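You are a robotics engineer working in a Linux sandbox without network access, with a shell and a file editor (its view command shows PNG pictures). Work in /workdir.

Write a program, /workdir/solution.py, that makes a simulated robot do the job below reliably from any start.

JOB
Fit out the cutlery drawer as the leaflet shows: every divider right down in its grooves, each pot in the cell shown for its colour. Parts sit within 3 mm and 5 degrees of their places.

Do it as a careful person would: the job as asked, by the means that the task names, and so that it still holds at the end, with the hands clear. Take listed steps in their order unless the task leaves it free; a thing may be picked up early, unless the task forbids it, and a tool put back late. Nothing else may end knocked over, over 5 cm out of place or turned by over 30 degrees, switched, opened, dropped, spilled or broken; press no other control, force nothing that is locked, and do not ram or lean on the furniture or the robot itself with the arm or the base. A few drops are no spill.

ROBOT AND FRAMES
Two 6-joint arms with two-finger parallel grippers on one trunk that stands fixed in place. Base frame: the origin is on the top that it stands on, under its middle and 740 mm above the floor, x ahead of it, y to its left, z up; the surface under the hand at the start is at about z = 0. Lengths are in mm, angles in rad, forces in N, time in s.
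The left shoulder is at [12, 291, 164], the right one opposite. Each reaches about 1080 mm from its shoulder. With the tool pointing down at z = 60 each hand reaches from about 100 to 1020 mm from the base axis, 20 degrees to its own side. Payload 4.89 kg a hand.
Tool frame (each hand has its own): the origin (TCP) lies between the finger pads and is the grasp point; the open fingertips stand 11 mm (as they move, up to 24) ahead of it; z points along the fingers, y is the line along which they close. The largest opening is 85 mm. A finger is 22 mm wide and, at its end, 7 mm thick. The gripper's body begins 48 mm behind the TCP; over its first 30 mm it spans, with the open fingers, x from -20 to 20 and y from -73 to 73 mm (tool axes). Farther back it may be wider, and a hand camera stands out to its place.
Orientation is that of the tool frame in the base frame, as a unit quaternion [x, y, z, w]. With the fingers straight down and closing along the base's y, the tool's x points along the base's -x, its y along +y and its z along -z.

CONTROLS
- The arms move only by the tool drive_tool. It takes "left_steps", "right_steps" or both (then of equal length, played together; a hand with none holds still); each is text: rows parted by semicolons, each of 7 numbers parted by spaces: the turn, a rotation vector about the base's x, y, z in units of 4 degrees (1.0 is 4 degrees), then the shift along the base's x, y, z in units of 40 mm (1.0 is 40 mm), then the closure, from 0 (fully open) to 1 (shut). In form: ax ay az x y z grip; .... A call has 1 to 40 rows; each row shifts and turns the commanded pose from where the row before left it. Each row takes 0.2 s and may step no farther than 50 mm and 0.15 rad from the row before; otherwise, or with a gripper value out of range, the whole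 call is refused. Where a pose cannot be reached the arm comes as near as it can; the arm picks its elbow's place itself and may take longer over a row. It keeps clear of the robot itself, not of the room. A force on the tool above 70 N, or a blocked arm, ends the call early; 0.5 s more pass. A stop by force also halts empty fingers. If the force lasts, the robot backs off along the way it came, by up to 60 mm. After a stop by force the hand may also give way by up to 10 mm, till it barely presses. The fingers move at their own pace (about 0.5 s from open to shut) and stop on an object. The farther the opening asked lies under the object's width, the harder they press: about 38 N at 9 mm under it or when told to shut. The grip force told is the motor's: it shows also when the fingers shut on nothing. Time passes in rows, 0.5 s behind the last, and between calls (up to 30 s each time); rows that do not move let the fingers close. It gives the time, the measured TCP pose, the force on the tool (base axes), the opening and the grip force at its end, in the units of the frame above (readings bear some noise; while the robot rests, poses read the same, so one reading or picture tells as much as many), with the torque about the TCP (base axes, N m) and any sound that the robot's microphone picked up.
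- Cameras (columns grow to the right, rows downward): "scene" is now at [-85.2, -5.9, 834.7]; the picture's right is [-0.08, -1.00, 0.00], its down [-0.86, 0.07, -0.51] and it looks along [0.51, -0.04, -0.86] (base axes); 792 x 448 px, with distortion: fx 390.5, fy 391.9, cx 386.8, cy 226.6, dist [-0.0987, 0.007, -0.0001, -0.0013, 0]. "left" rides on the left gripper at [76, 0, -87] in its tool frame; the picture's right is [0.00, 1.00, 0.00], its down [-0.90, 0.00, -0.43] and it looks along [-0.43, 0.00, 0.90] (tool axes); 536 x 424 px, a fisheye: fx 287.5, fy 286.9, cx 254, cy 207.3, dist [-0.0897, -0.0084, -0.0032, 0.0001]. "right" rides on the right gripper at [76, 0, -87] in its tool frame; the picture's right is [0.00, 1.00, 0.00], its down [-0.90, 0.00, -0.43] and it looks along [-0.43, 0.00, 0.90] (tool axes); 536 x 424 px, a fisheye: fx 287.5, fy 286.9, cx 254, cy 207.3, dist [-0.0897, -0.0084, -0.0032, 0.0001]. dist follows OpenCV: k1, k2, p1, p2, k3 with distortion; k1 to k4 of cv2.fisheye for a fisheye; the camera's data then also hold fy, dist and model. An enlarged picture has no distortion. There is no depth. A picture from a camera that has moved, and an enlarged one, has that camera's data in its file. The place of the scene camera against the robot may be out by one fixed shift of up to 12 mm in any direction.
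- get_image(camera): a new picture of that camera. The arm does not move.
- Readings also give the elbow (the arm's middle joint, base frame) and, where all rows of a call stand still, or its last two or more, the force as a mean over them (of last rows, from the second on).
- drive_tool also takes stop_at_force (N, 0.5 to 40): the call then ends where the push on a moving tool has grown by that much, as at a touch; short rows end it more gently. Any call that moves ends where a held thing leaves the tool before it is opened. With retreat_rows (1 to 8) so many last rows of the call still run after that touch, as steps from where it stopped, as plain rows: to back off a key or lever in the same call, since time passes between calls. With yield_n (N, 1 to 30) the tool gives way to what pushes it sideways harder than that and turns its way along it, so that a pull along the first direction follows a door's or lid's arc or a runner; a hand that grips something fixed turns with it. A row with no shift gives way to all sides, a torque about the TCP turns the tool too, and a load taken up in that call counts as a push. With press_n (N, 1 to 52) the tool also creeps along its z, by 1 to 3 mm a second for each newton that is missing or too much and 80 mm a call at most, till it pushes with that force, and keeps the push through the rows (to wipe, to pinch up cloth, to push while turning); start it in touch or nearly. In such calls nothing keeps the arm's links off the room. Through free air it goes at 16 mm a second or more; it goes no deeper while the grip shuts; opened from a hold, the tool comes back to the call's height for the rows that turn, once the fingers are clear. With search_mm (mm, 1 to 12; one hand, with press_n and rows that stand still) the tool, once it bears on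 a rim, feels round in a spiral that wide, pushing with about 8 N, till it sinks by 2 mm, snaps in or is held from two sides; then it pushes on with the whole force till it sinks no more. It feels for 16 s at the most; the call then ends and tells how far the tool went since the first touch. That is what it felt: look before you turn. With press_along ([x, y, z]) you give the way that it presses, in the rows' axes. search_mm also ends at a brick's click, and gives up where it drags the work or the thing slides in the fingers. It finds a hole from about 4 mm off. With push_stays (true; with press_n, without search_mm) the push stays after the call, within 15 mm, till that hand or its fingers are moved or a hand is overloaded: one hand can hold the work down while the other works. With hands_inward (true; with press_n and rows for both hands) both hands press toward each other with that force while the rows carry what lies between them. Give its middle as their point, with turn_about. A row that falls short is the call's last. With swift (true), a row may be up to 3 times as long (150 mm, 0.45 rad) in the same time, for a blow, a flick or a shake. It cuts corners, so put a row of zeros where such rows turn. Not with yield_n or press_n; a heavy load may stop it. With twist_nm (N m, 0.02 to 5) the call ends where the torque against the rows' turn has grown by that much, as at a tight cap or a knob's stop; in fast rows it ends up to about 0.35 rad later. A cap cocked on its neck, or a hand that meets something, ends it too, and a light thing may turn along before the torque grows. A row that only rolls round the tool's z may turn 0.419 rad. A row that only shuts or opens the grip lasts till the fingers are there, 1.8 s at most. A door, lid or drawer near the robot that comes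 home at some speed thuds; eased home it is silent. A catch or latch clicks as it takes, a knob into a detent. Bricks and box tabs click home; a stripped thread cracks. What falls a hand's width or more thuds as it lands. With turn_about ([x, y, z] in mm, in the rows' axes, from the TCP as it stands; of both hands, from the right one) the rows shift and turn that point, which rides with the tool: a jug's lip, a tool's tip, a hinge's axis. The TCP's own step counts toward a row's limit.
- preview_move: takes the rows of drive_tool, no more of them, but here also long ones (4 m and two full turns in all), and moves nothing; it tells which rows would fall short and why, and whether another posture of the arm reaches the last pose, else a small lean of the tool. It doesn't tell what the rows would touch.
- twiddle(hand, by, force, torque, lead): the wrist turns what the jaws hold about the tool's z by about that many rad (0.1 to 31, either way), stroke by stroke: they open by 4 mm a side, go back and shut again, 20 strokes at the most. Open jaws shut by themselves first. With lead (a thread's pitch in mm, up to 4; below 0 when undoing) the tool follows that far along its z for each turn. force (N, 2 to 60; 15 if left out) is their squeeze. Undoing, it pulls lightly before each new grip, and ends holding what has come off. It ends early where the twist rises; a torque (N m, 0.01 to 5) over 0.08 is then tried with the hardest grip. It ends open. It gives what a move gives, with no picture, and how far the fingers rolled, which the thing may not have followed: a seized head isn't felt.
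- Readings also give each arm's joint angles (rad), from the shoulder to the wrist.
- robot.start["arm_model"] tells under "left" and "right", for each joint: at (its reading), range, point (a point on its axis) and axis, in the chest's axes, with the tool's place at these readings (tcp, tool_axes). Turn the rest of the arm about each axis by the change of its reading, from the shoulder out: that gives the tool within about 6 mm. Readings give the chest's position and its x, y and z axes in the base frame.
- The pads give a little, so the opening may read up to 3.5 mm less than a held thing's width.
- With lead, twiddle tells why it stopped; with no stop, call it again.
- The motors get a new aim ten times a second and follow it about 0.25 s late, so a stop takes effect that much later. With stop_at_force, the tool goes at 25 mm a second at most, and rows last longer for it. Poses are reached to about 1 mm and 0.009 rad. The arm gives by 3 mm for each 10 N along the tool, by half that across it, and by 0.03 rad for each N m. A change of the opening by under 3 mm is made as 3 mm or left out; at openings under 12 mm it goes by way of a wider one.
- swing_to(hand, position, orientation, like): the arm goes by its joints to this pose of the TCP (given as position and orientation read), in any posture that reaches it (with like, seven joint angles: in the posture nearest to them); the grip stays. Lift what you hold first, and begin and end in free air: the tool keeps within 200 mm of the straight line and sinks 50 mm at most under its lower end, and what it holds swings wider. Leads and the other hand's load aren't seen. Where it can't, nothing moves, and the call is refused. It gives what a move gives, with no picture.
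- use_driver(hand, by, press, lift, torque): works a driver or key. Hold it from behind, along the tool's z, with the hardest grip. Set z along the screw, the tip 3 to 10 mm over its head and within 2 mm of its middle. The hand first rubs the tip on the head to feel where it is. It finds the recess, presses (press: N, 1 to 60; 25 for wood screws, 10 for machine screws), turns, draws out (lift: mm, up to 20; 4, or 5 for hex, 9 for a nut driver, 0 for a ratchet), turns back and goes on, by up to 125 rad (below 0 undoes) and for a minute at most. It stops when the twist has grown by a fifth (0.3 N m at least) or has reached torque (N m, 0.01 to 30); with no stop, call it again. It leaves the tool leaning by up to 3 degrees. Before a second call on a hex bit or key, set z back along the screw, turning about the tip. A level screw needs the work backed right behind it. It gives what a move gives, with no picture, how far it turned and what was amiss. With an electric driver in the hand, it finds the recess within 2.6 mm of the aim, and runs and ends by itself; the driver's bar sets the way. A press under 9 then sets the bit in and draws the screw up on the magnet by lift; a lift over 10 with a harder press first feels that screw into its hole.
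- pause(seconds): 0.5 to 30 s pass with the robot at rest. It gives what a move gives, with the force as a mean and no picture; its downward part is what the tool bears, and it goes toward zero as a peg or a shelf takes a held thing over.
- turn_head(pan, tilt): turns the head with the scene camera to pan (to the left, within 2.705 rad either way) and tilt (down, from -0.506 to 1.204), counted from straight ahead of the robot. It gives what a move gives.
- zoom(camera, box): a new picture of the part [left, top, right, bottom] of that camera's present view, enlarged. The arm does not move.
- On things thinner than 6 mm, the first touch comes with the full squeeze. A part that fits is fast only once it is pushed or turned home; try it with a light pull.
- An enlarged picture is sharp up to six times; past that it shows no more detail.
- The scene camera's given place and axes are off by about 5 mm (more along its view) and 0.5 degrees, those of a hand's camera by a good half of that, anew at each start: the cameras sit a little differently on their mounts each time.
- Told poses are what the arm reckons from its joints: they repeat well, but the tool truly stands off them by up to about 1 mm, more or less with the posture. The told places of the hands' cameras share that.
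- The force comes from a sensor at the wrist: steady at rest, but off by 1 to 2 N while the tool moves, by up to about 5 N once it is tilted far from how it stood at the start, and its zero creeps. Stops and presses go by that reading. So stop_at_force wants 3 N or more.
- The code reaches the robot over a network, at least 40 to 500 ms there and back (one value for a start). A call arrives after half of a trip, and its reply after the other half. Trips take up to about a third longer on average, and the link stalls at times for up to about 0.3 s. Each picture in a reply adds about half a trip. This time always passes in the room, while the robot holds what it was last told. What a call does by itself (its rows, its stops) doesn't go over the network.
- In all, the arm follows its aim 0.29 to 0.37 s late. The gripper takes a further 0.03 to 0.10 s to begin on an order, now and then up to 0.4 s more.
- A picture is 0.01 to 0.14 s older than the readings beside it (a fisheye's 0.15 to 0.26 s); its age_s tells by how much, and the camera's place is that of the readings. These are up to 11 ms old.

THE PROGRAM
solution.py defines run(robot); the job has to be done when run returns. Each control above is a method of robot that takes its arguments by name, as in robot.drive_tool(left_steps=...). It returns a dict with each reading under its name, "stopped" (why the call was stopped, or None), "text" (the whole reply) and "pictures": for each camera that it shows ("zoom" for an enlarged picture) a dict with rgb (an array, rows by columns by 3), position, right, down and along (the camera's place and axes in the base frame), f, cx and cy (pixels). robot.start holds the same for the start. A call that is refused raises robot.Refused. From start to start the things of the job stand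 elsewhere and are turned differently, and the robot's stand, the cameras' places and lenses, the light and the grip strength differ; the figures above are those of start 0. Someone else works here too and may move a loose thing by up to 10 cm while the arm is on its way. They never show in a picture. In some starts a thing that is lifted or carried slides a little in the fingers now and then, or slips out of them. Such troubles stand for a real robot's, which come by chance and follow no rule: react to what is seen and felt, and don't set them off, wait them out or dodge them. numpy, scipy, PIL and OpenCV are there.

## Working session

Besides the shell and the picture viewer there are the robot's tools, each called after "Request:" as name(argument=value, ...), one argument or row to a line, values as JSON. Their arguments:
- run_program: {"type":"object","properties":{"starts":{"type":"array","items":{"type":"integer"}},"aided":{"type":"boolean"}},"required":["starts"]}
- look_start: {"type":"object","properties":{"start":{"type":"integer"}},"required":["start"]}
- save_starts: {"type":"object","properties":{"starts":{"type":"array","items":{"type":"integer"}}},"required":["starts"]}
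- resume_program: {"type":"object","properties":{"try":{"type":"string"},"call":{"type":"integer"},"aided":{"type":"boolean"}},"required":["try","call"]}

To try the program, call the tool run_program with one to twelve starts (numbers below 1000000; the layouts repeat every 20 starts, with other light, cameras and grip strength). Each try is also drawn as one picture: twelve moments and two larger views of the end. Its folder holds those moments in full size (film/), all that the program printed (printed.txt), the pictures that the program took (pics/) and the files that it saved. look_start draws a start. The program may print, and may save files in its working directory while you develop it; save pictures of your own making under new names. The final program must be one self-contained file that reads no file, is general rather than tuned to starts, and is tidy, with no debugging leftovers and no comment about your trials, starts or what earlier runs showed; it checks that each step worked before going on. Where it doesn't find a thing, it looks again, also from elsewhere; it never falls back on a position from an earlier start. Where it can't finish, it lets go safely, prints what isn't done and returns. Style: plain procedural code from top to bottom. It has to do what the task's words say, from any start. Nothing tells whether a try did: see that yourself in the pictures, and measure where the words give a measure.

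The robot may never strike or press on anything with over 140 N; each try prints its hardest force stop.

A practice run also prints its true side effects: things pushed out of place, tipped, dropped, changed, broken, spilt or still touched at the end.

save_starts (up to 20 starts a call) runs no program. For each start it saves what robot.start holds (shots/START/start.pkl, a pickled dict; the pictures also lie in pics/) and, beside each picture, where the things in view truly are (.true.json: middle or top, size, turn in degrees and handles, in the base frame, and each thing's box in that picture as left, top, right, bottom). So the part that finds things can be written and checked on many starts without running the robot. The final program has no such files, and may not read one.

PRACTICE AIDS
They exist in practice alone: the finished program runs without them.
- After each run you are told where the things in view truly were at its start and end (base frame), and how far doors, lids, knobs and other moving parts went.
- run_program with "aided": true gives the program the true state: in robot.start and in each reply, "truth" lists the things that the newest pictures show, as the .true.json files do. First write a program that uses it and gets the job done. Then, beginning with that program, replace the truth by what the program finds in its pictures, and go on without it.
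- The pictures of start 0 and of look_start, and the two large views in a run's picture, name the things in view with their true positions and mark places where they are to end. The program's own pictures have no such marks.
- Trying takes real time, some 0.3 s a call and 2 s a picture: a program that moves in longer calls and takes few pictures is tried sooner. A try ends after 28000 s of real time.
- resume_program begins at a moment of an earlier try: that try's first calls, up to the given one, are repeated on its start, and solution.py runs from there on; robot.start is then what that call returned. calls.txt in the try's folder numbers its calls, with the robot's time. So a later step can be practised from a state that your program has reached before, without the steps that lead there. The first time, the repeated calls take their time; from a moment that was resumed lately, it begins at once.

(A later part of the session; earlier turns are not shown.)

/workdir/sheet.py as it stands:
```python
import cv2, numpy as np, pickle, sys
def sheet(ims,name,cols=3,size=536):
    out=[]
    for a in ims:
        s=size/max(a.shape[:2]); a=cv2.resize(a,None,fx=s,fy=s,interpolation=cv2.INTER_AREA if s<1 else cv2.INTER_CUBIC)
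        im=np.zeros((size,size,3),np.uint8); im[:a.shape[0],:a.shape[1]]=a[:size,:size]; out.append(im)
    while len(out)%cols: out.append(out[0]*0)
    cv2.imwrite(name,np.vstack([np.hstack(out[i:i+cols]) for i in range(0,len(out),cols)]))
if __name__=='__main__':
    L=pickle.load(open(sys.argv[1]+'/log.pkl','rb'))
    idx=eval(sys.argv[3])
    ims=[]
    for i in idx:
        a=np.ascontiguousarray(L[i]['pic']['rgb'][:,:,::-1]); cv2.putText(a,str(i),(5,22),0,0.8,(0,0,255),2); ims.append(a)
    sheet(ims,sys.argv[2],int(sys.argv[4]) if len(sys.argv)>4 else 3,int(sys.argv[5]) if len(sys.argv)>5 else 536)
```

```bash
cd /workdir && cat src/a_geometry.py src/b_vision.py
```

```text
"""Fit out a cutlery drawer as its leaflet shows.

Everything is located by fitting edge models to camera pictures. Lengths are in mm, angles in
degrees, and a pose is a 4x4 matrix in the base frame. A "thing" is a dict with a kind and a pose.
"""
from itertools import product
from types import SimpleNamespace

import cv2
import numpy as np
from numpy.linalg import inv, norm
from scipy.spatial.transform import Rotation

# The kit. The drawer's frame lies in the middle of its floor, x to the back and y to the left.
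# A part's frame lies in its middle, x along its length and z up.
BOARD_TOP = 12
FLOOR_TOP = 20
WALL_HEIGHT = 56
LANE_WIDTH = 77.5
LANES = LANE_WIDTH * np.array([1.5, 0.5, -0.5, -1.5])
SHORT_X, CROSS_X, POT_X = -40, 58, 91.5
SIZES = {
    "lengthwise divider": (247, 10, 50),
    "cross divider": (307, 10, 50),
    "short divider": (71, 10, 50),
    "green pot": (65, 54, 54),
    "white pot": (65, 54, 54),
}

state = SimpleNamespace()


class Unfinished(Exception):
    """The job cannot be carried on."""


# ---------------------------------------------------------------- geometry

def frame(position=(0, 0, 0), turn=(0, 0, 0)):
    """Pose from a position and a rotation vector."""
    pose = np.eye(4)
    pose[:3, :3] = Rotation.from_rotvec(turn, degrees=True).as_matrix()
    pose[:3, 3] = position
    return pose


def turn_of(pose):
    return Rotation.from_matrix(pose[:3, :3]).as_rotvec(degrees=True)


def twist_of(pose):
    return np.r_[pose[:3, 3], turn_of(pose)]


def apply(pose, points):
    return np.asarray(points, float) @ pose[:3, :3].T + pose[:3, 3]


def raised(pose, height):
    return frame((0, 0, height)) @ pose


def upright_tool(position, yaw):
    return frame(position, (0, 0, yaw)) @ frame(turn=(0, 180, 0))


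def as_boxes(limits):
    """Rows of (x0, x1, y0, y1, z0, z1) as an array of low and high corners."""
    return np.sort(np.array(limits, float).reshape(-1, 3, 2), axis=2).transpose(0, 2, 1)


def runs(flags):
    """First and one-past-last index of each run of true values."""
    steps = np.diff(np.r_[0, flags.astype(int), 0])
    return zip(np.flatnonzero(steps > 0), np.flatnonzero(steps < 0))


def carve(solids, cuts):
    """Boxes with boxes cut out of them: gives the solid boxes that remain, and their edges."""
    every = as_boxes([*solids, *cuts])
    ticks = [np.unique(every[:, :, axis]) for axis in range(3)]
    cells = np.stack(np.meshgrid(*[(t[1:] + t[:-1]) / 2 for t in ticks], indexing="ij"), -1)
    full = np.zeros(cells.shape[:3], bool)
    for index, (low, high) in enumerate(every):
        full[((cells > low) & (cells < high)).all(-1)] = index < len(solids)
    boxes = [(*ticks[0][[i, i + 1]], *ticks[1][list(run)], *ticks[2][[k, k + 1]])
             for i, k in np.argwhere(full.any(1)) for run in runs(full[i, :, k])]
    edges = []
    for axis in range(3):
        order = np.roll([0, 1, 2], -axis)
        grid = np.pad(full, 1).transpose(order)[1:-1]
        sharp = grid[:, 1:, 1:] ^ grid[:, :-1, 1:] ^ grid[:, 1:, :-1] ^ grid[:, :-1, :-1]
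        edges += [[np.roll([ticks[axis][end], ticks[order[1]][j], ticks[order[2]][k]], axis) for end in run]
                  for j, k in np.argwhere(sharp.any(0)) for run in runs(sharp[:, j, k])]
    return boxes, edges


def pot_shape():
    """A pot is rounded, so its edges show as rings and posts a little off its box."""
    boxes, _ = carve([(-30.8, 30.8, -25.3, 25.3, -26.4, 26.4)], [(-29.7, 29.7, -24.2, 24.2, -24.2, 30)])
    edges = [[(a * 31.3, b * 25.8, -20), (a * 31.3, b * 25.8, 20)] for a, b in product((-1, 1), repeat=2)]
    for (inset, z), side in product(((-0.3, 26.4), (2.9, 26.4), (1.7, -26.4), (2.8, -24.2)), (-1, 1)):
        x, y = 32.5 - inset, 27 - inset
        edges += [[(-27, side * y, z), (27, side * y, z)], [(side * x, -21.5, z), (side * x, 21.5, z)]]
    return boxes, edges


def build_models():
    """For each kind of thing its solid boxes, and its edges cut into short pieces."""
    ribs = LANE_WIDTH * np.array([-1, 0, 1])
    shapes = {
        "drawer": carve([(-132, 132, -162, 162, -8, WALL_HEIGHT), (-150, -132, -175, 175, -8, 72)],
                        [(-120, 120, -150, 150, 0, 60),
                         (SHORT_X - 5.4, SHORT_X + 5.4, -152.65, 152.65, 0, 60),
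                         (CROSS_X - 5.4, CROSS_X + 5.4, -154.5, 154.5, 0, 60),
                         *[(-124.5, 124.5, y - 5.4, y + 5.4, 0, 60) for y in ribs]]),
        "lengthwise divider": carve([(-123.5, 123.5, -5, 5, -25, 25)],
                                    [(CROSS_X - 6, CROSS_X + 6, -6, 6, 0, 30),
                                     (SHORT_X - 5.4, SHORT_X + 5.4, 2.35, 6, -30, 30),
                                     (SHORT_X - 5.4, SHORT_X + 5.4, -2.35, -6, -30, 30)]),
        "cross divider": carve([(-153.5, 153.5, -5, 5, -25, 25)], [(x - 6, x + 6, -6, 6, -30, 0) for x in ribs]),
        "short divider": carve([(-35.5, 35.5, -5, 5, -25, 25)], []),
        "green pot": pot_shape(),
        "white pot": pot_shape(),
    }
    models = {}
    for kind, (boxes, edges) in shapes.items():
        middles, halves = [], []
        for first, last in np.array(edges, float):
            count = max(1, int(norm(last - first) / 6))
            middles += [first + (index + 0.5) / count * (last - first) for index in range(count)]
            halves += [0.35 / count * (last - first)] * count
        models[kind] = {"boxes": as_boxes(boxes), "middles": np.array(middles), "halves": np.array(halves)}
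    return models


MODELS = build_models()
HALF_TURNS = [np.diag(signs) for signs in ((1., 1, 1, 1), (-1., -1, 1, 1), (1., -1, -1, 1), (-1., 1, -1, 1))]
SYMMETRIES = {kind: HALF_TURNS[:{"lengthwise divider": 1, "short divider": 4}.get(kind, 2)] for kind in SIZES}


def fingertip(opening):
    """How far the fingertips stand ahead of the TCP."""
    return np.sqrt(57 ** 2 - (opening / 2 - 6.5) ** 2) - 33


def gripper_boxes(opening):
    """The gripper in the tool frame; the camera's housing comes last."""
    tip, pad = fingertip(opening), opening / 2
    fingers = [(-11, 11, pad, pad + 7, tip - 38, tip),
               (-9, 9, pad + 7, pad + 13, tip - 45, tip - 6),
               (-19, 19, pad + 1, pad + 31, tip - 58, tip - 39),
               (-20, 20, 0.6 * pad, 62 + 0.25 * pad, -95, tip - 55)]
    mirrored = [(x0, x1, -y0, -y1, z0, z1) for x0, x1, y0, y1, z0, z1 in fingers]
    return as_boxes([*fingers, *mirrored, (-20, 20, -30, 30, -95, -48), (-40, 40, -45, 45, -300, -80),
                     (-58, -38, -14, 14, -125, -80), (40, 100, -15, 15, -115, -75)])


# ---------------------------------------------------------------- pictures

def make_view(camera, picture):
    """A picture with its camera's pose and the grippers that may hide things in it."""
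    told = np.eye(4)
    told[:3] = np.column_stack([picture[key] for key in ("right", "down", "along", "position")])
    hands = [(tool_pose(hand), gripper_boxes(opening_of(hand))[:-1 if hand == camera else None])
             for hand in ("left", "right")]
    image = cv2.GaussianBlur(picture["rgb"].astype(np.float32), (0, 0), 0.7)
    return dict(picture, image=image, mount=state.mounts[camera], told=told, pose=np.eye(4), hands=hands)


def eye_of(view):
    """The camera's pose: as told, corrected for its mount and for this one view."""
    return view["told"] @ view["mount"]["pose"] @ view["pose"]


def project(view, points):
    local = apply(inv(eye_of(view)), points)
    depth = np.maximum(local[..., 2], 1e-3)
    x, y = local[..., 0] / depth, local[..., 1] / depth
    r2 = x * x + y * y + 1e-12
    if view.get("model") == "fisheye":
        angle = np.arctan(np.sqrt(r2))
        scale = angle * np.polyval([*view["dist"][::-1], 1], angle * angle) / np.sqrt(r2)
        x, y = x * scale, y * scale
    elif "dist" in view:
        k1, k2, p1, p2, k3 = view["dist"]
        scale = np.polyval([k3, k2, k1, 1], np.minimum(r2, 3))
        x, y = (x * scale + 2 * p1 * x * y + p2 * (r2 + 2 * x * x),
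                y * scale + 2 * p2 * x * y + p1 * (r2 + 2 * y * y))
    return np.stack([view["cx"] + view["f"] * x, view["cy"] + view.get("fy", view["f"]) * y], -1)


def in_picture(view, pixels, margin=5):
    inside = ((pixels > margin) & (pixels < np.array(view["image"].shape[1::-1]) - margin)).all(-1)
    if view.get("model") == "fisheye":
        inside &= norm(pixels - (view["cx"], view["cy"]), axis=-1) < 0.9 * view["f"]
    return inside


def sample(view, pixels):
    """Colours at a two-dimensional array of pixel positions."""
    return cv2.remap(view["image"], pixels.astype(np.float32), None, cv2.INTER_LINEAR,
                     borderMode=cv2.BORDER_REPLICATE)


def in_sight(view, points, things):
    """Which points lie in the picture with no thing and no gripper in front of them."""
    seen = in_picture(view, project(view, points))
    eye = eye_of(view)[:3, 3]
    for pose, boxes in view["hands"] + [(t["pose"], MODELS[t["kind"]]["boxes"]) for t in things]:
        start = apply(inv(pose), points[seen])
        ray = apply(inv(pose), eye) - start
        length = norm(ray, axis=1, keepdims=True)
        cuts = (boxes[None] - start[:, None, None]) * (length / (ray + 1e-9))[:, None, None]
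        enters, leaves = cuts.min(2).max(2).clip(0), np.minimum(cuts.max(2).min(2), length)
        seen[seen] = (leaves - enters).clip(0).sum(1) < 0.3
    return seen


# ---------------------------------------------------------------- fitting edge models

def find_edges(view, thing, others, reach):
    """Look across each visible edge piece of a thing for the real edge, up to reach mm away.

    Gives the pieces' places, how their picture moves with them (px per mm), the real edges'
    offsets (px) and how distinct these are (0 to 1).
    """
    model = MODELS[thing["kind"]]
    points = apply(thing["pose"], model["middles"])
    halves = model["halves"] @ thing["pose"][:3, :3].T
    along = project(view, points + halves) - project(view, points - halves)
    seen = in_sight(view, points, [thing, *others]) & (norm(along, axis=1) > 1.2)
    points, along = points[seen], along[seen]
    if not len(points):
        return points, points, np.zeros(0), np.zeros(0)
    across = along[:, ::-1] * (-1, 1) / norm(along, axis=1, keepdims=True)
    pixels = project(view, points)
    slope = ((project(view, points[:, None] + 0.1 * np.eye(3)) - pixels[:, None]) * across[:, None]).sum(2) / 0.1
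    reach_px = np.clip(reach * norm(slope, axis=1, keepdims=True), 1.5, 24)
    offsets = np.arange(-np.ceil(reach_px.max()) - 2, np.ceil(reach_px.max()) + 2.1, 0.5)
    lines = pixels[:, None] + offsets[:, None] * across[:, None]
    profile = np.mean([sample(view, lines + s * along[:, None]) for s in np.linspace(-0.5, 0.5, 5)], axis=0)
    step = norm(profile[:, 4:] - profile[:, :-4], axis=2) + 1e-6
    before, here, after, offsets = step[:, :-2], step[:, 1:-1], step[:, 2:], offsets[3:-3]
    peaks = (here >= after) & (here > before) & (abs(offsets) <= reach_px)
    merit = peaks * np.sqrt(here) * np.exp(-(offsets / reach_px) ** 2)
    best = np.arange(len(points)), merit.argmax(1)
    fraction = (after - before) / np.maximum(4 * here - 2 * before - 2 * after, 1e-6)
    contrast = here / (norm(profile[:, 3:-3], axis=2) + 40)
    distinct = np.clip((contrast[best] - 0.015) / 0.06, 0, 1) * peaks[best]
    return points, slope, offsets[best[1]] + 0.5 * fraction[best].clip(-1, 1), distinct


def refine(views, things, free, reaches, others=()):
    """Fit the things' edges to the views by moving the free items.

    Each free item (a thing, a view or a camera mount) comes with its expected pose and with how
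    far it may be off that, in three shifts and three turns. Others only hide what lies behind them.
    """
    stiffness = 1 / np.concatenate([spread for _, _, spread in free]) ** 2
    total = np.concatenate([twist_of(inv(expected) @ item["pose"]) for item, expected, _ in free])
    for reach in reaches:
        rows, offsets, weights, widths = [], [], [], []
        for view, thing in product(views, things):
            rest = [other for other in (*things, *others) if other is not thing]
            points, slope, offset, distinct = find_edges(view, thing, rest, reach)
            row = np.zeros((len(points), len(free), 6))
            for index, (item, _, _) in enumerate(free):
                if item is thing or item is view or item is view["mount"]:
                    pose, sign = (thing["pose"], 1) if item is thing else (eye_of(view), -1)
                    lever = np.radians(np.cross(points - pose[:3, 3], slope))
                    row[:, index] = sign * np.hstack([slope @ pose[:3, :3], lever @ pose[:3, :3]])
            rows.append(row.reshape(-1, len(total)))
            offsets.append(offset)
            weights.append(distinct)
            widths.append(np.maximum(0.4, 0.25 * reach * norm(slope, axis=1)))
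        rows, offsets, weights, widths = map(np.concatenate, (rows, offsets, weights, widths))
        change = np.zeros(len(total))
        for loosened in (3, 2, 1.4, 1, 1):
            trust = weights / (1 + ((offsets - rows @ change) / (loosened * widths)) ** 2) / (0.6 + widths ** 2)
            change = np.linalg.solve(rows.T * trust @ rows + np.diag(stiffness),
                                     rows.T @ (trust * offsets) - stiffness * total)
        total += change
        for (item, expected, _), twist in zip(free, total.reshape(-1, 6)):
            item["pose"] = expected @ frame(twist[:3], twist[3:])


def support(views, thing, others=()):
    """The share of a thing's visible edges that the views confirm."""
    confirmed = []
    for view in views:
        _, slope, offset, distinct = find_edges(view, thing, others, 1.2)
        confirmed.extend(distinct * np.exp(-offset ** 2 / (1 + (0.7 * norm(slope, axis=1)) ** 2)))
    return np.sum(confirmed) / (len(confirmed) + 5)


# ---------------------------------------------------------------- searching

def edge_field(image, blur):
    """Complex map of edges: its size tells how distinct they are, half its angle their normal."""
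    logs = np.log(image + 25)
    doubled = ((cv2.Sobel(logs, -1, 1, 0) + 1j * cv2.Sobel(logs, -1, 0, 1)) ** 2).sum(2)
    field = doubled / (abs(doubled) + 0.15)
    return cv2.GaussianBlur(field.real, (0, 0), blur) + 1j * cv2.GaussianBlur(field.imag, (0, 0), blur)


def variations(pose, *steps):
    """The pose shifted and turned by every combination of steps along and about its own axes."""
    return [pose @ frame(step[:3], step[3:]) for step in product(*steps)]


def best_fit(views, kind, guesses, spread, reach, others=(), tries=3):
    """Fit a thing from the guesses that match best, and give the fit with the most support."""
    guesses, model = np.array(guesses), MODELS[kind]
    middle = {"kind": kind, "pose": guesses[len(guesses) // 2]}
    match = np.zeros(len(guesses))
    for view in views:
        seen = in_sight(view, apply(middle["pose"], model["middles"]), [middle, *others])
        ends = [project(view, (model["middles"] + side * model["halves"])[seen]
                        @ guesses[:, :3, :3].transpose(0, 2, 1) + guesses[:, None, :3, 3]) for side in (-1, 1)]
        pixels = np.round((ends[0] + ends[1]) / 2).clip(0, np.array(view["image"].shape[1::-1]) - 1).astype(int)
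        along = (ends[1] - ends[0]) @ (1, 1j)
        blur = 0.5 * reach * view["f"] / norm(eye_of(view)[:3, 3] - middle["pose"][:3, 3])
        field = edge_field(view["image"], blur)[pixels[..., 1], pixels[..., 0]]
        match -= (field * np.exp(-2j * np.angle(along))).real.sum(1)
    fits = [{"kind": kind, "pose": guesses[index]} for index in np.argsort(-match)[:tries]]
    for thing in fits:
        refine(views, [thing], [(thing, thing["pose"], spread)], np.geomspace(1.5 * reach, 1.2, 4), others)
        thing["support"] = support(views, thing, others)
    return max(fits, key=lambda thing: thing["support"])


def outlines(views, sides, colour, centre, radius, cell):
    """Level rectangles near a centre whose four sides show as edges and whose inside has a colour.

    Gives their scores and poses, the best first.
    """
    half = np.array(sides) / 2 / cell
    middle = int(radius / cell + norm(half))
    axis = np.arange(-middle, middle + 1) * cell
    flat = np.stack([*np.meshgrid(axis, axis), np.zeros((len(axis),) * 2)], -1)
    near = norm(flat, axis=2) < radius
    maps = []
    for view in views:
        pixels = project(view, flat + centre)
        colours, shown = sample(view, pixels), in_picture(view, pixels)
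        likeness = colour_likeness(colours / view["mount"]["white"], colour)
        maps.append((edge_field(colours, 0.8) * shown, np.where(shown, likeness, 0.5)))
    length, width = np.maximum(1, 1.7 * half).astype(int) | 1
    ends, flanks = np.round(half).astype(int)
    found = []
    for yaw in np.linspace(0, 180, max(24, int(2 * norm(half))), endpoint=False):
        turning = cv2.getRotationMatrix2D((middle, middle), yaw, 1)
        score = near.astype(np.float32)
        for field, likeness in maps:
            edges = (field * np.exp(-2j * np.radians(yaw))).real
            edges, likeness = (cv2.warpAffine(m.astype(np.float32), turning, near.shape) for m in (edges, likeness))
            score *= cv2.blur(likeness, (length, width)) ** 2
            for way, sign, span, shift in ((1, 1, (1, width), ends), (0, -1, (length, 1), flanks)):
                side = cv2.blur(sign * edges, span).clip(0.03)
                score *= np.roll(side, shift, way) * np.roll(side, -shift, way)
        score = score.clip(0) ** (1 / (6 * len(maps)))
        peaks = np.argwhere((score == cv2.dilate(score, np.ones((9, 9)))) & (score > 0.2))
        for row, column in sorted(peaks, key=lambda peak: -score[tuple(peak)])[:6]:
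            found.append((score[row, column], frame(centre, (0, 0, yaw)) @ frame(flat[row, column])))
    return sorted(found, key=lambda entry: -entry[0])


def colour_likeness(colours, name):
    """From 0 to 1: how well white-balanced colours match a material."""
    red, green, blue = np.moveaxis(colours + 6, -1, 0)
    warm, verdant = (red - blue) / (red + blue), (2 * green - red - blue) / (2 * green + red + blue)
    margin = {
        "green": (verdant - 0.09) / 0.06,
        "white": np.minimum(0.085 - abs(warm), 0.06 - abs(verdant)) / 0.05,
        "brown": np.minimum(warm - 0.17, 0.03 - verdant) / 0.1,
    }[name]
    return np.clip(0.5 + margin, 0.02, 1)
```

```bash
cd /workdir && cat src/c_find.py src/d_parts.py dev.py t3.py t4.py
```

```text
# ---------------------------------------------------------------- the drawer and the cameras

def align_view(view, doubt):
    """Correct one view's pose so that the drawer shows where it is known to be; give the support."""
    drawer, eye = state.drawer, eye_of(view)
    shifts = np.linspace(-doubt, doubt, 2 * int(doubt / 3) + 1)
    guesses = variations(drawer["pose"], shifts, shifts, shifts[1::3], [0], [0], [0])
    seen = best_fit([view], "drawer", guesses, (6, 6, 6, 0.5, 0.5, 1.5), 3, state.placed)
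    view["pose"] = view["pose"] @ inv(eye) @ drawer["pose"] @ inv(seen["pose"]) @ eye
    return seen["support"]


def floor_colour(view):
    """The colour of the drawer's grey floor, scaled to a mean of one."""
    points = apply(state.drawer["pose"], list(product(range(-60, 91, 10), range(-110, 111, 10), [0])))
    colour = np.percentile(sample(view, project(view, points[None]))[0], 25, axis=0)
    return colour / colour.mean()


def fit_camera(views, drawer_doubt):
    """Find from views of the drawer how their camera sits on its mount; tell whether that worked."""
    drawer, mount = state.drawer, views[0]["mount"]
    if min(align_view(view, 27) for view in views) < 0.6:
        return False
    free = [(drawer, drawer["pose"], drawer_doubt), (mount, np.eye(4), (3, 3, 5, 0.4, 0.4, 0.4))]
    free += [(view, np.eye(4), (0.4, 0.4, 0.4, 0.05, 0.05, 0.05)) for view in views]
    refine(views, [drawer], free, (1.5, 3, 2, 1.2, 1.2))
    mount["white"] = np.mean([floor_colour(view) for view in views], axis=0)
    return min(support([view], drawer) for view in views) > 0.6


# ---------------------------------------------------------------- finding parts

def colour_of(kind):
    return kind.split()[0] if "pot" in kind else "brown"


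def colour_match(views, thing, others):
    """How much of a part's sides shows in its own colour."""
    sides = [(x, y, z) for x, y, z in product(np.linspace(-0.42, 0.42, 7), (-0.35, 0, 0.35), (-0.2, 0.1, 0.4))
             if y or abs(x) > 0.4]
    points = apply(thing["pose"], np.array(sides) * SIZES[thing["kind"]])
    likeness = [0.5]
    for view in views:
        colours = sample(view, project(view, points[None]))[0] / view["mount"]["white"]
        likeness.extend(colour_likeness(colours, colour_of(thing["kind"]))[in_sight(view, points, others)])
    return np.mean(likeness)


def postures(kind, up):
    """The different ways in which a part can rest with one of its axes upright, its length along x."""
    distinct = []
    for turn in Rotation.create_group("O").as_rotvec(degrees=True):
        pose = frame(turn=turn)
        length, width, _ = abs(pose[:3, :3]) @ SIZES[kind]
        alike = any(np.allclose(pose @ same, other) for same in SYMMETRIES[kind] for other in distinct)
        if abs(pose[2, up]) > 0.5 and length > 0.8 * width and not alike:
            distinct.append(pose)
    return distinct


def search_parts(views, kind, centre, radius, up, ground, others):
    """Fits of parts of a kind near a centre that rest at about that height with that axis upright."""
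    size, pot = SIZES[kind], "pot" in kind
    sides = sorted(np.delete(size, up), reverse=True)
    tops = outlines(views, sides, colour_of(kind), (*centre[:2], ground + size[up]), radius, 2.5 if pot else 2)
    tried, fits = [], []
    for score, top in tops:
        if score < 0.6 * tops[0][0] or len(tried) == 7:
            break
        if any(abs(apply(inv(other), top[:3, 3])[:2] / sides).max() < 0.3 for other in tried):
            continue
        tried.append(top)
        shifts, yaws = (-3, 0, 3), (-5, 0, 5) if pot else [0]
        for tilts, tilt_doubt in (([0], 0.3), ((-16, -8, 0, 8, 16), 5))[:1 + pot]:
            places = np.array(variations(top, shifts, shifts, (-7, 0, 7), tilts, tilts, yaws))
            for posture in postures(kind, up):
                spread = (5, 5, 5, *abs(posture[:3, :3].T) @ (tilt_doubt, tilt_doubt, 5))
                fit = best_fit(views, kind, places @ raised(posture, -size[up] / 2), spread, 2.5, others, 2)
                fit['top']=score
                fit['colour']=colour_match(views, fit, others)
                fit['each']=[support([v],fit,others) for v in views]
                fit["merit"] = fit["support"] * min(1, fit['colour'] / 0.7) - 0.03 * (len(tilts) > 1)
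                fits.append(fit)
    return fits


def depth_inside(points, pose, boxes):
    """How deep each point lies inside the boxes of a body; negative outside."""
    local = apply(inv(pose), points)[:, None]
    beyond = np.maximum(boxes[:, 0] - local, local - boxes[:, 1])
    return -(norm(beyond.clip(0), axis=2) + beyond.max(2).clip(None, 0)).min(1)


def hull(kind):
    return as_boxes([np.outer(SIZES[kind], (-0.5, 0.5)).ravel()])


def overlap(thing, other):
    core = np.array(list(product(np.linspace(-0.4, 0.4, 17), (-0.3, 0, 0.3), (-0.3, 0, 0.3)))) * SIZES[thing["kind"]]
    return depth_inside(apply(thing["pose"], core), other["pose"], hull(other["kind"])).max() > 0


def keep_best(fits):
    kept = []
    for fit in sorted(fits, key=lambda fit: -fit["merit"]):
        if not any(overlap(fit, other) for other in kept):
            kept.append(fit)
    return kept
import pickle, glob, time, sys
src=''.join(open(f).read() for f in sorted(glob.glob('/workdir/src/[a-y]_*.py')))
exec(compile(src,'prog','exec'),globals())
if 'tool_pose' not in globals():
    def tool_pose(hand):
        pose=np.eye(4); pose[:3,:3]=Rotation.from_quat(state.reading[hand+'_orientation']).as_matrix(); pose[:3,3]=state.reading[hand+'_position']; return pose
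    def opening_of(hand): return state.reading[hand+'_width']
from sheet import sheet
np.set_printoptions(precision=2,suppress=True,linewidth=200)
def fresh(): state.mounts={c:dict(pose=np.eye(4),white=np.ones(3,np.float32)) for c in ('scene','left','right')}
def load(s):
    d='runs/%s_start%d'%('011' if s<10 else '012',s)
    L=pickle.load(open(d+'/log.pkl','rb')); T=pickle.load(open(d+'/truth.pkl','rb')); fresh(); V=[]
    for l in L:
        state.reading=l['r']; V.append(make_view(l['hand'],l['pic'])); V[-1]['truth']=l['truth']; V[-1]['cam']=l['hand']
    return V,T
def twist(p): return np.r_[p[:3,3],turn_of(p)]
def draw(view,things,scale=1,text=''):
    im=cv2.resize(np.ascontiguousarray(view['rgb'][:,:,::-1]),None,fx=scale,fy=scale,interpolation=cv2.INTER_CUBIC)
    for t in things:
        P=apply(t['pose'],MODELS[t['kind']]['middles']); P=P[in_sight(view,P,things)]
        for u in project(view,P): cv2.circle(im,tuple(np.round(((u+.5)*scale-.5)*16).astype(int)),14,(0,0,255) if t['kind']!='drawer' else (255,0,0),-1,cv2.LINE_AA,4)
    if text: cv2.putText(im,text,(5,22),0,0.7,(0,255,255),2)
    return im
def calibrated(s):
    V,T=load(s); m,D=pickle.load(open('cal.pkl','rb'))[s]; state.mounts=m; state.drawer=D; state.placed=[]
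    for v in V:
        for c in m:
            if v['mount'] is not m[c] and v['cam']==c: v['mount']=m[c]
    return V,T
def tilt_of(p): return np.degrees(np.arccos(np.clip(p[2,2],-1,1)))
def yaw_of(p): return np.degrees(np.arctan2(p[1,0],p[0,0]))
def err(fit,T):
    c=[t for t in T if t['name']==fit['kind']]; t=min(c,key=lambda t:norm(t['centre']-fit['pose'][:3,3]))
    ty=t['yaw']+(90 if 'length' in t['name'] else 0)
    return np.r_[fit['pose'][:3,3]-t['centre'],(yaw_of(fit['pose'])-ty+(180 if 'length' in t['name'] else 90))%(360 if 'length' in t['name'] else 180)-(180 if 'length' in t['name'] else 90),tilt_of(fit['pose'])-t['tilt']]
from dev import *
ims=[]; out={}
for s in eval(sys.argv[1]):
    V,T=load(s); b=[t for t in T if 'board' in t['name']][0]['centre']; true=np.array([b[0]+5,b[1],20]); state.placed=[]
    t0=time.time()
    F=outlines(V[:1],(225,300),'white',(380,0,20),260,4)
    sc,p=F[0]; yaw=(turn_of(p)[2]+90)%180-90
    p=frame((*p[:2,3],20),(0,0,yaw)); r=range(-40,41,4)
    D=best_fit(V[1:2],'drawer',variations(p,r,r,[0],[0],[0],(-2,0,2)),(10,10,10,.5,.5,3),4)
    state.drawer=D=dict(kind='drawer',pose=frame((*D['pose'][:2,3],20),(0,0,turn_of(D['pose'])[2])))
    for hand,idx,doubt in (('left',(5,6,7,8),(15,15,0.3,.05,.05,1.5)),('right',(12,13,14),(.3,.3,.1,.02,.02,.02))):
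        W=[V[i] for i in idx]
        ok=fit_camera(W,doubt)
        print(s,hand,ok,twist(D['pose'])-np.r_[true,0,0,0],twist(state.mounts[hand]['pose']),np.array([support([v],D) for v in W]),np.abs([twist(v['pose']) for v in W]).max(0),state.mounts[hand]['white'],round(time.time()-t0,1))
    align_view(V[1],27); state.mounts['scene'].update(pose=V[1]['pose']); V[1]['pose']=np.eye(4); state.mounts['scene']['white']=floor_colour(V[1])
    out[s]=(state.mounts,D)
pickle.dump(out,open('cal.pkl','wb'))
from dev import *
ims=[]; good=[]; 
kinds=eval(sys.argv[3])
for s in eval(sys.argv[1]):
    V,T=calibrated(s); D=state.drawer; t0=time.time()
    W=[V[i] for i in eval(sys.argv[2])]; F=[]
    for kind in kinds:
        kind=[k for k in SIZES if kind in k][0]
        F+=search_parts(W,kind,apply(D['pose'],eval(sys.argv[4])),190,2,7,[D])
    F=keep_best(F); n=0
    for k,f in enumerate(F):
        e=err(f,T); e[4]=min(abs(e[4]),abs(e[4]-180)) if 'short' in f['kind'] else e[4]; ok=abs(e[:3]).max()<3 and abs(e[3:]).max()<3.5
        if ok: good.append(np.r_[f['top'],f['support'],f['colour'],min(f['each']),e]); n+=1
        elif f['merit']>0.3: print(s,k,f['kind'][:5],'top %.2f sup %.2f col %.2f'%(f['top'],f['support'],f['colour']),np.array(f['each']),e.round(1))
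    if n!=len([t for t in T if any(k in t['name'] for k in kinds)]): print(s,'only',n)
print(round(time.time()-t0,1),'s')
good=np.array(good); print(len(good),good.min(0),good.mean(0),good.std(0),sep='\n')
```

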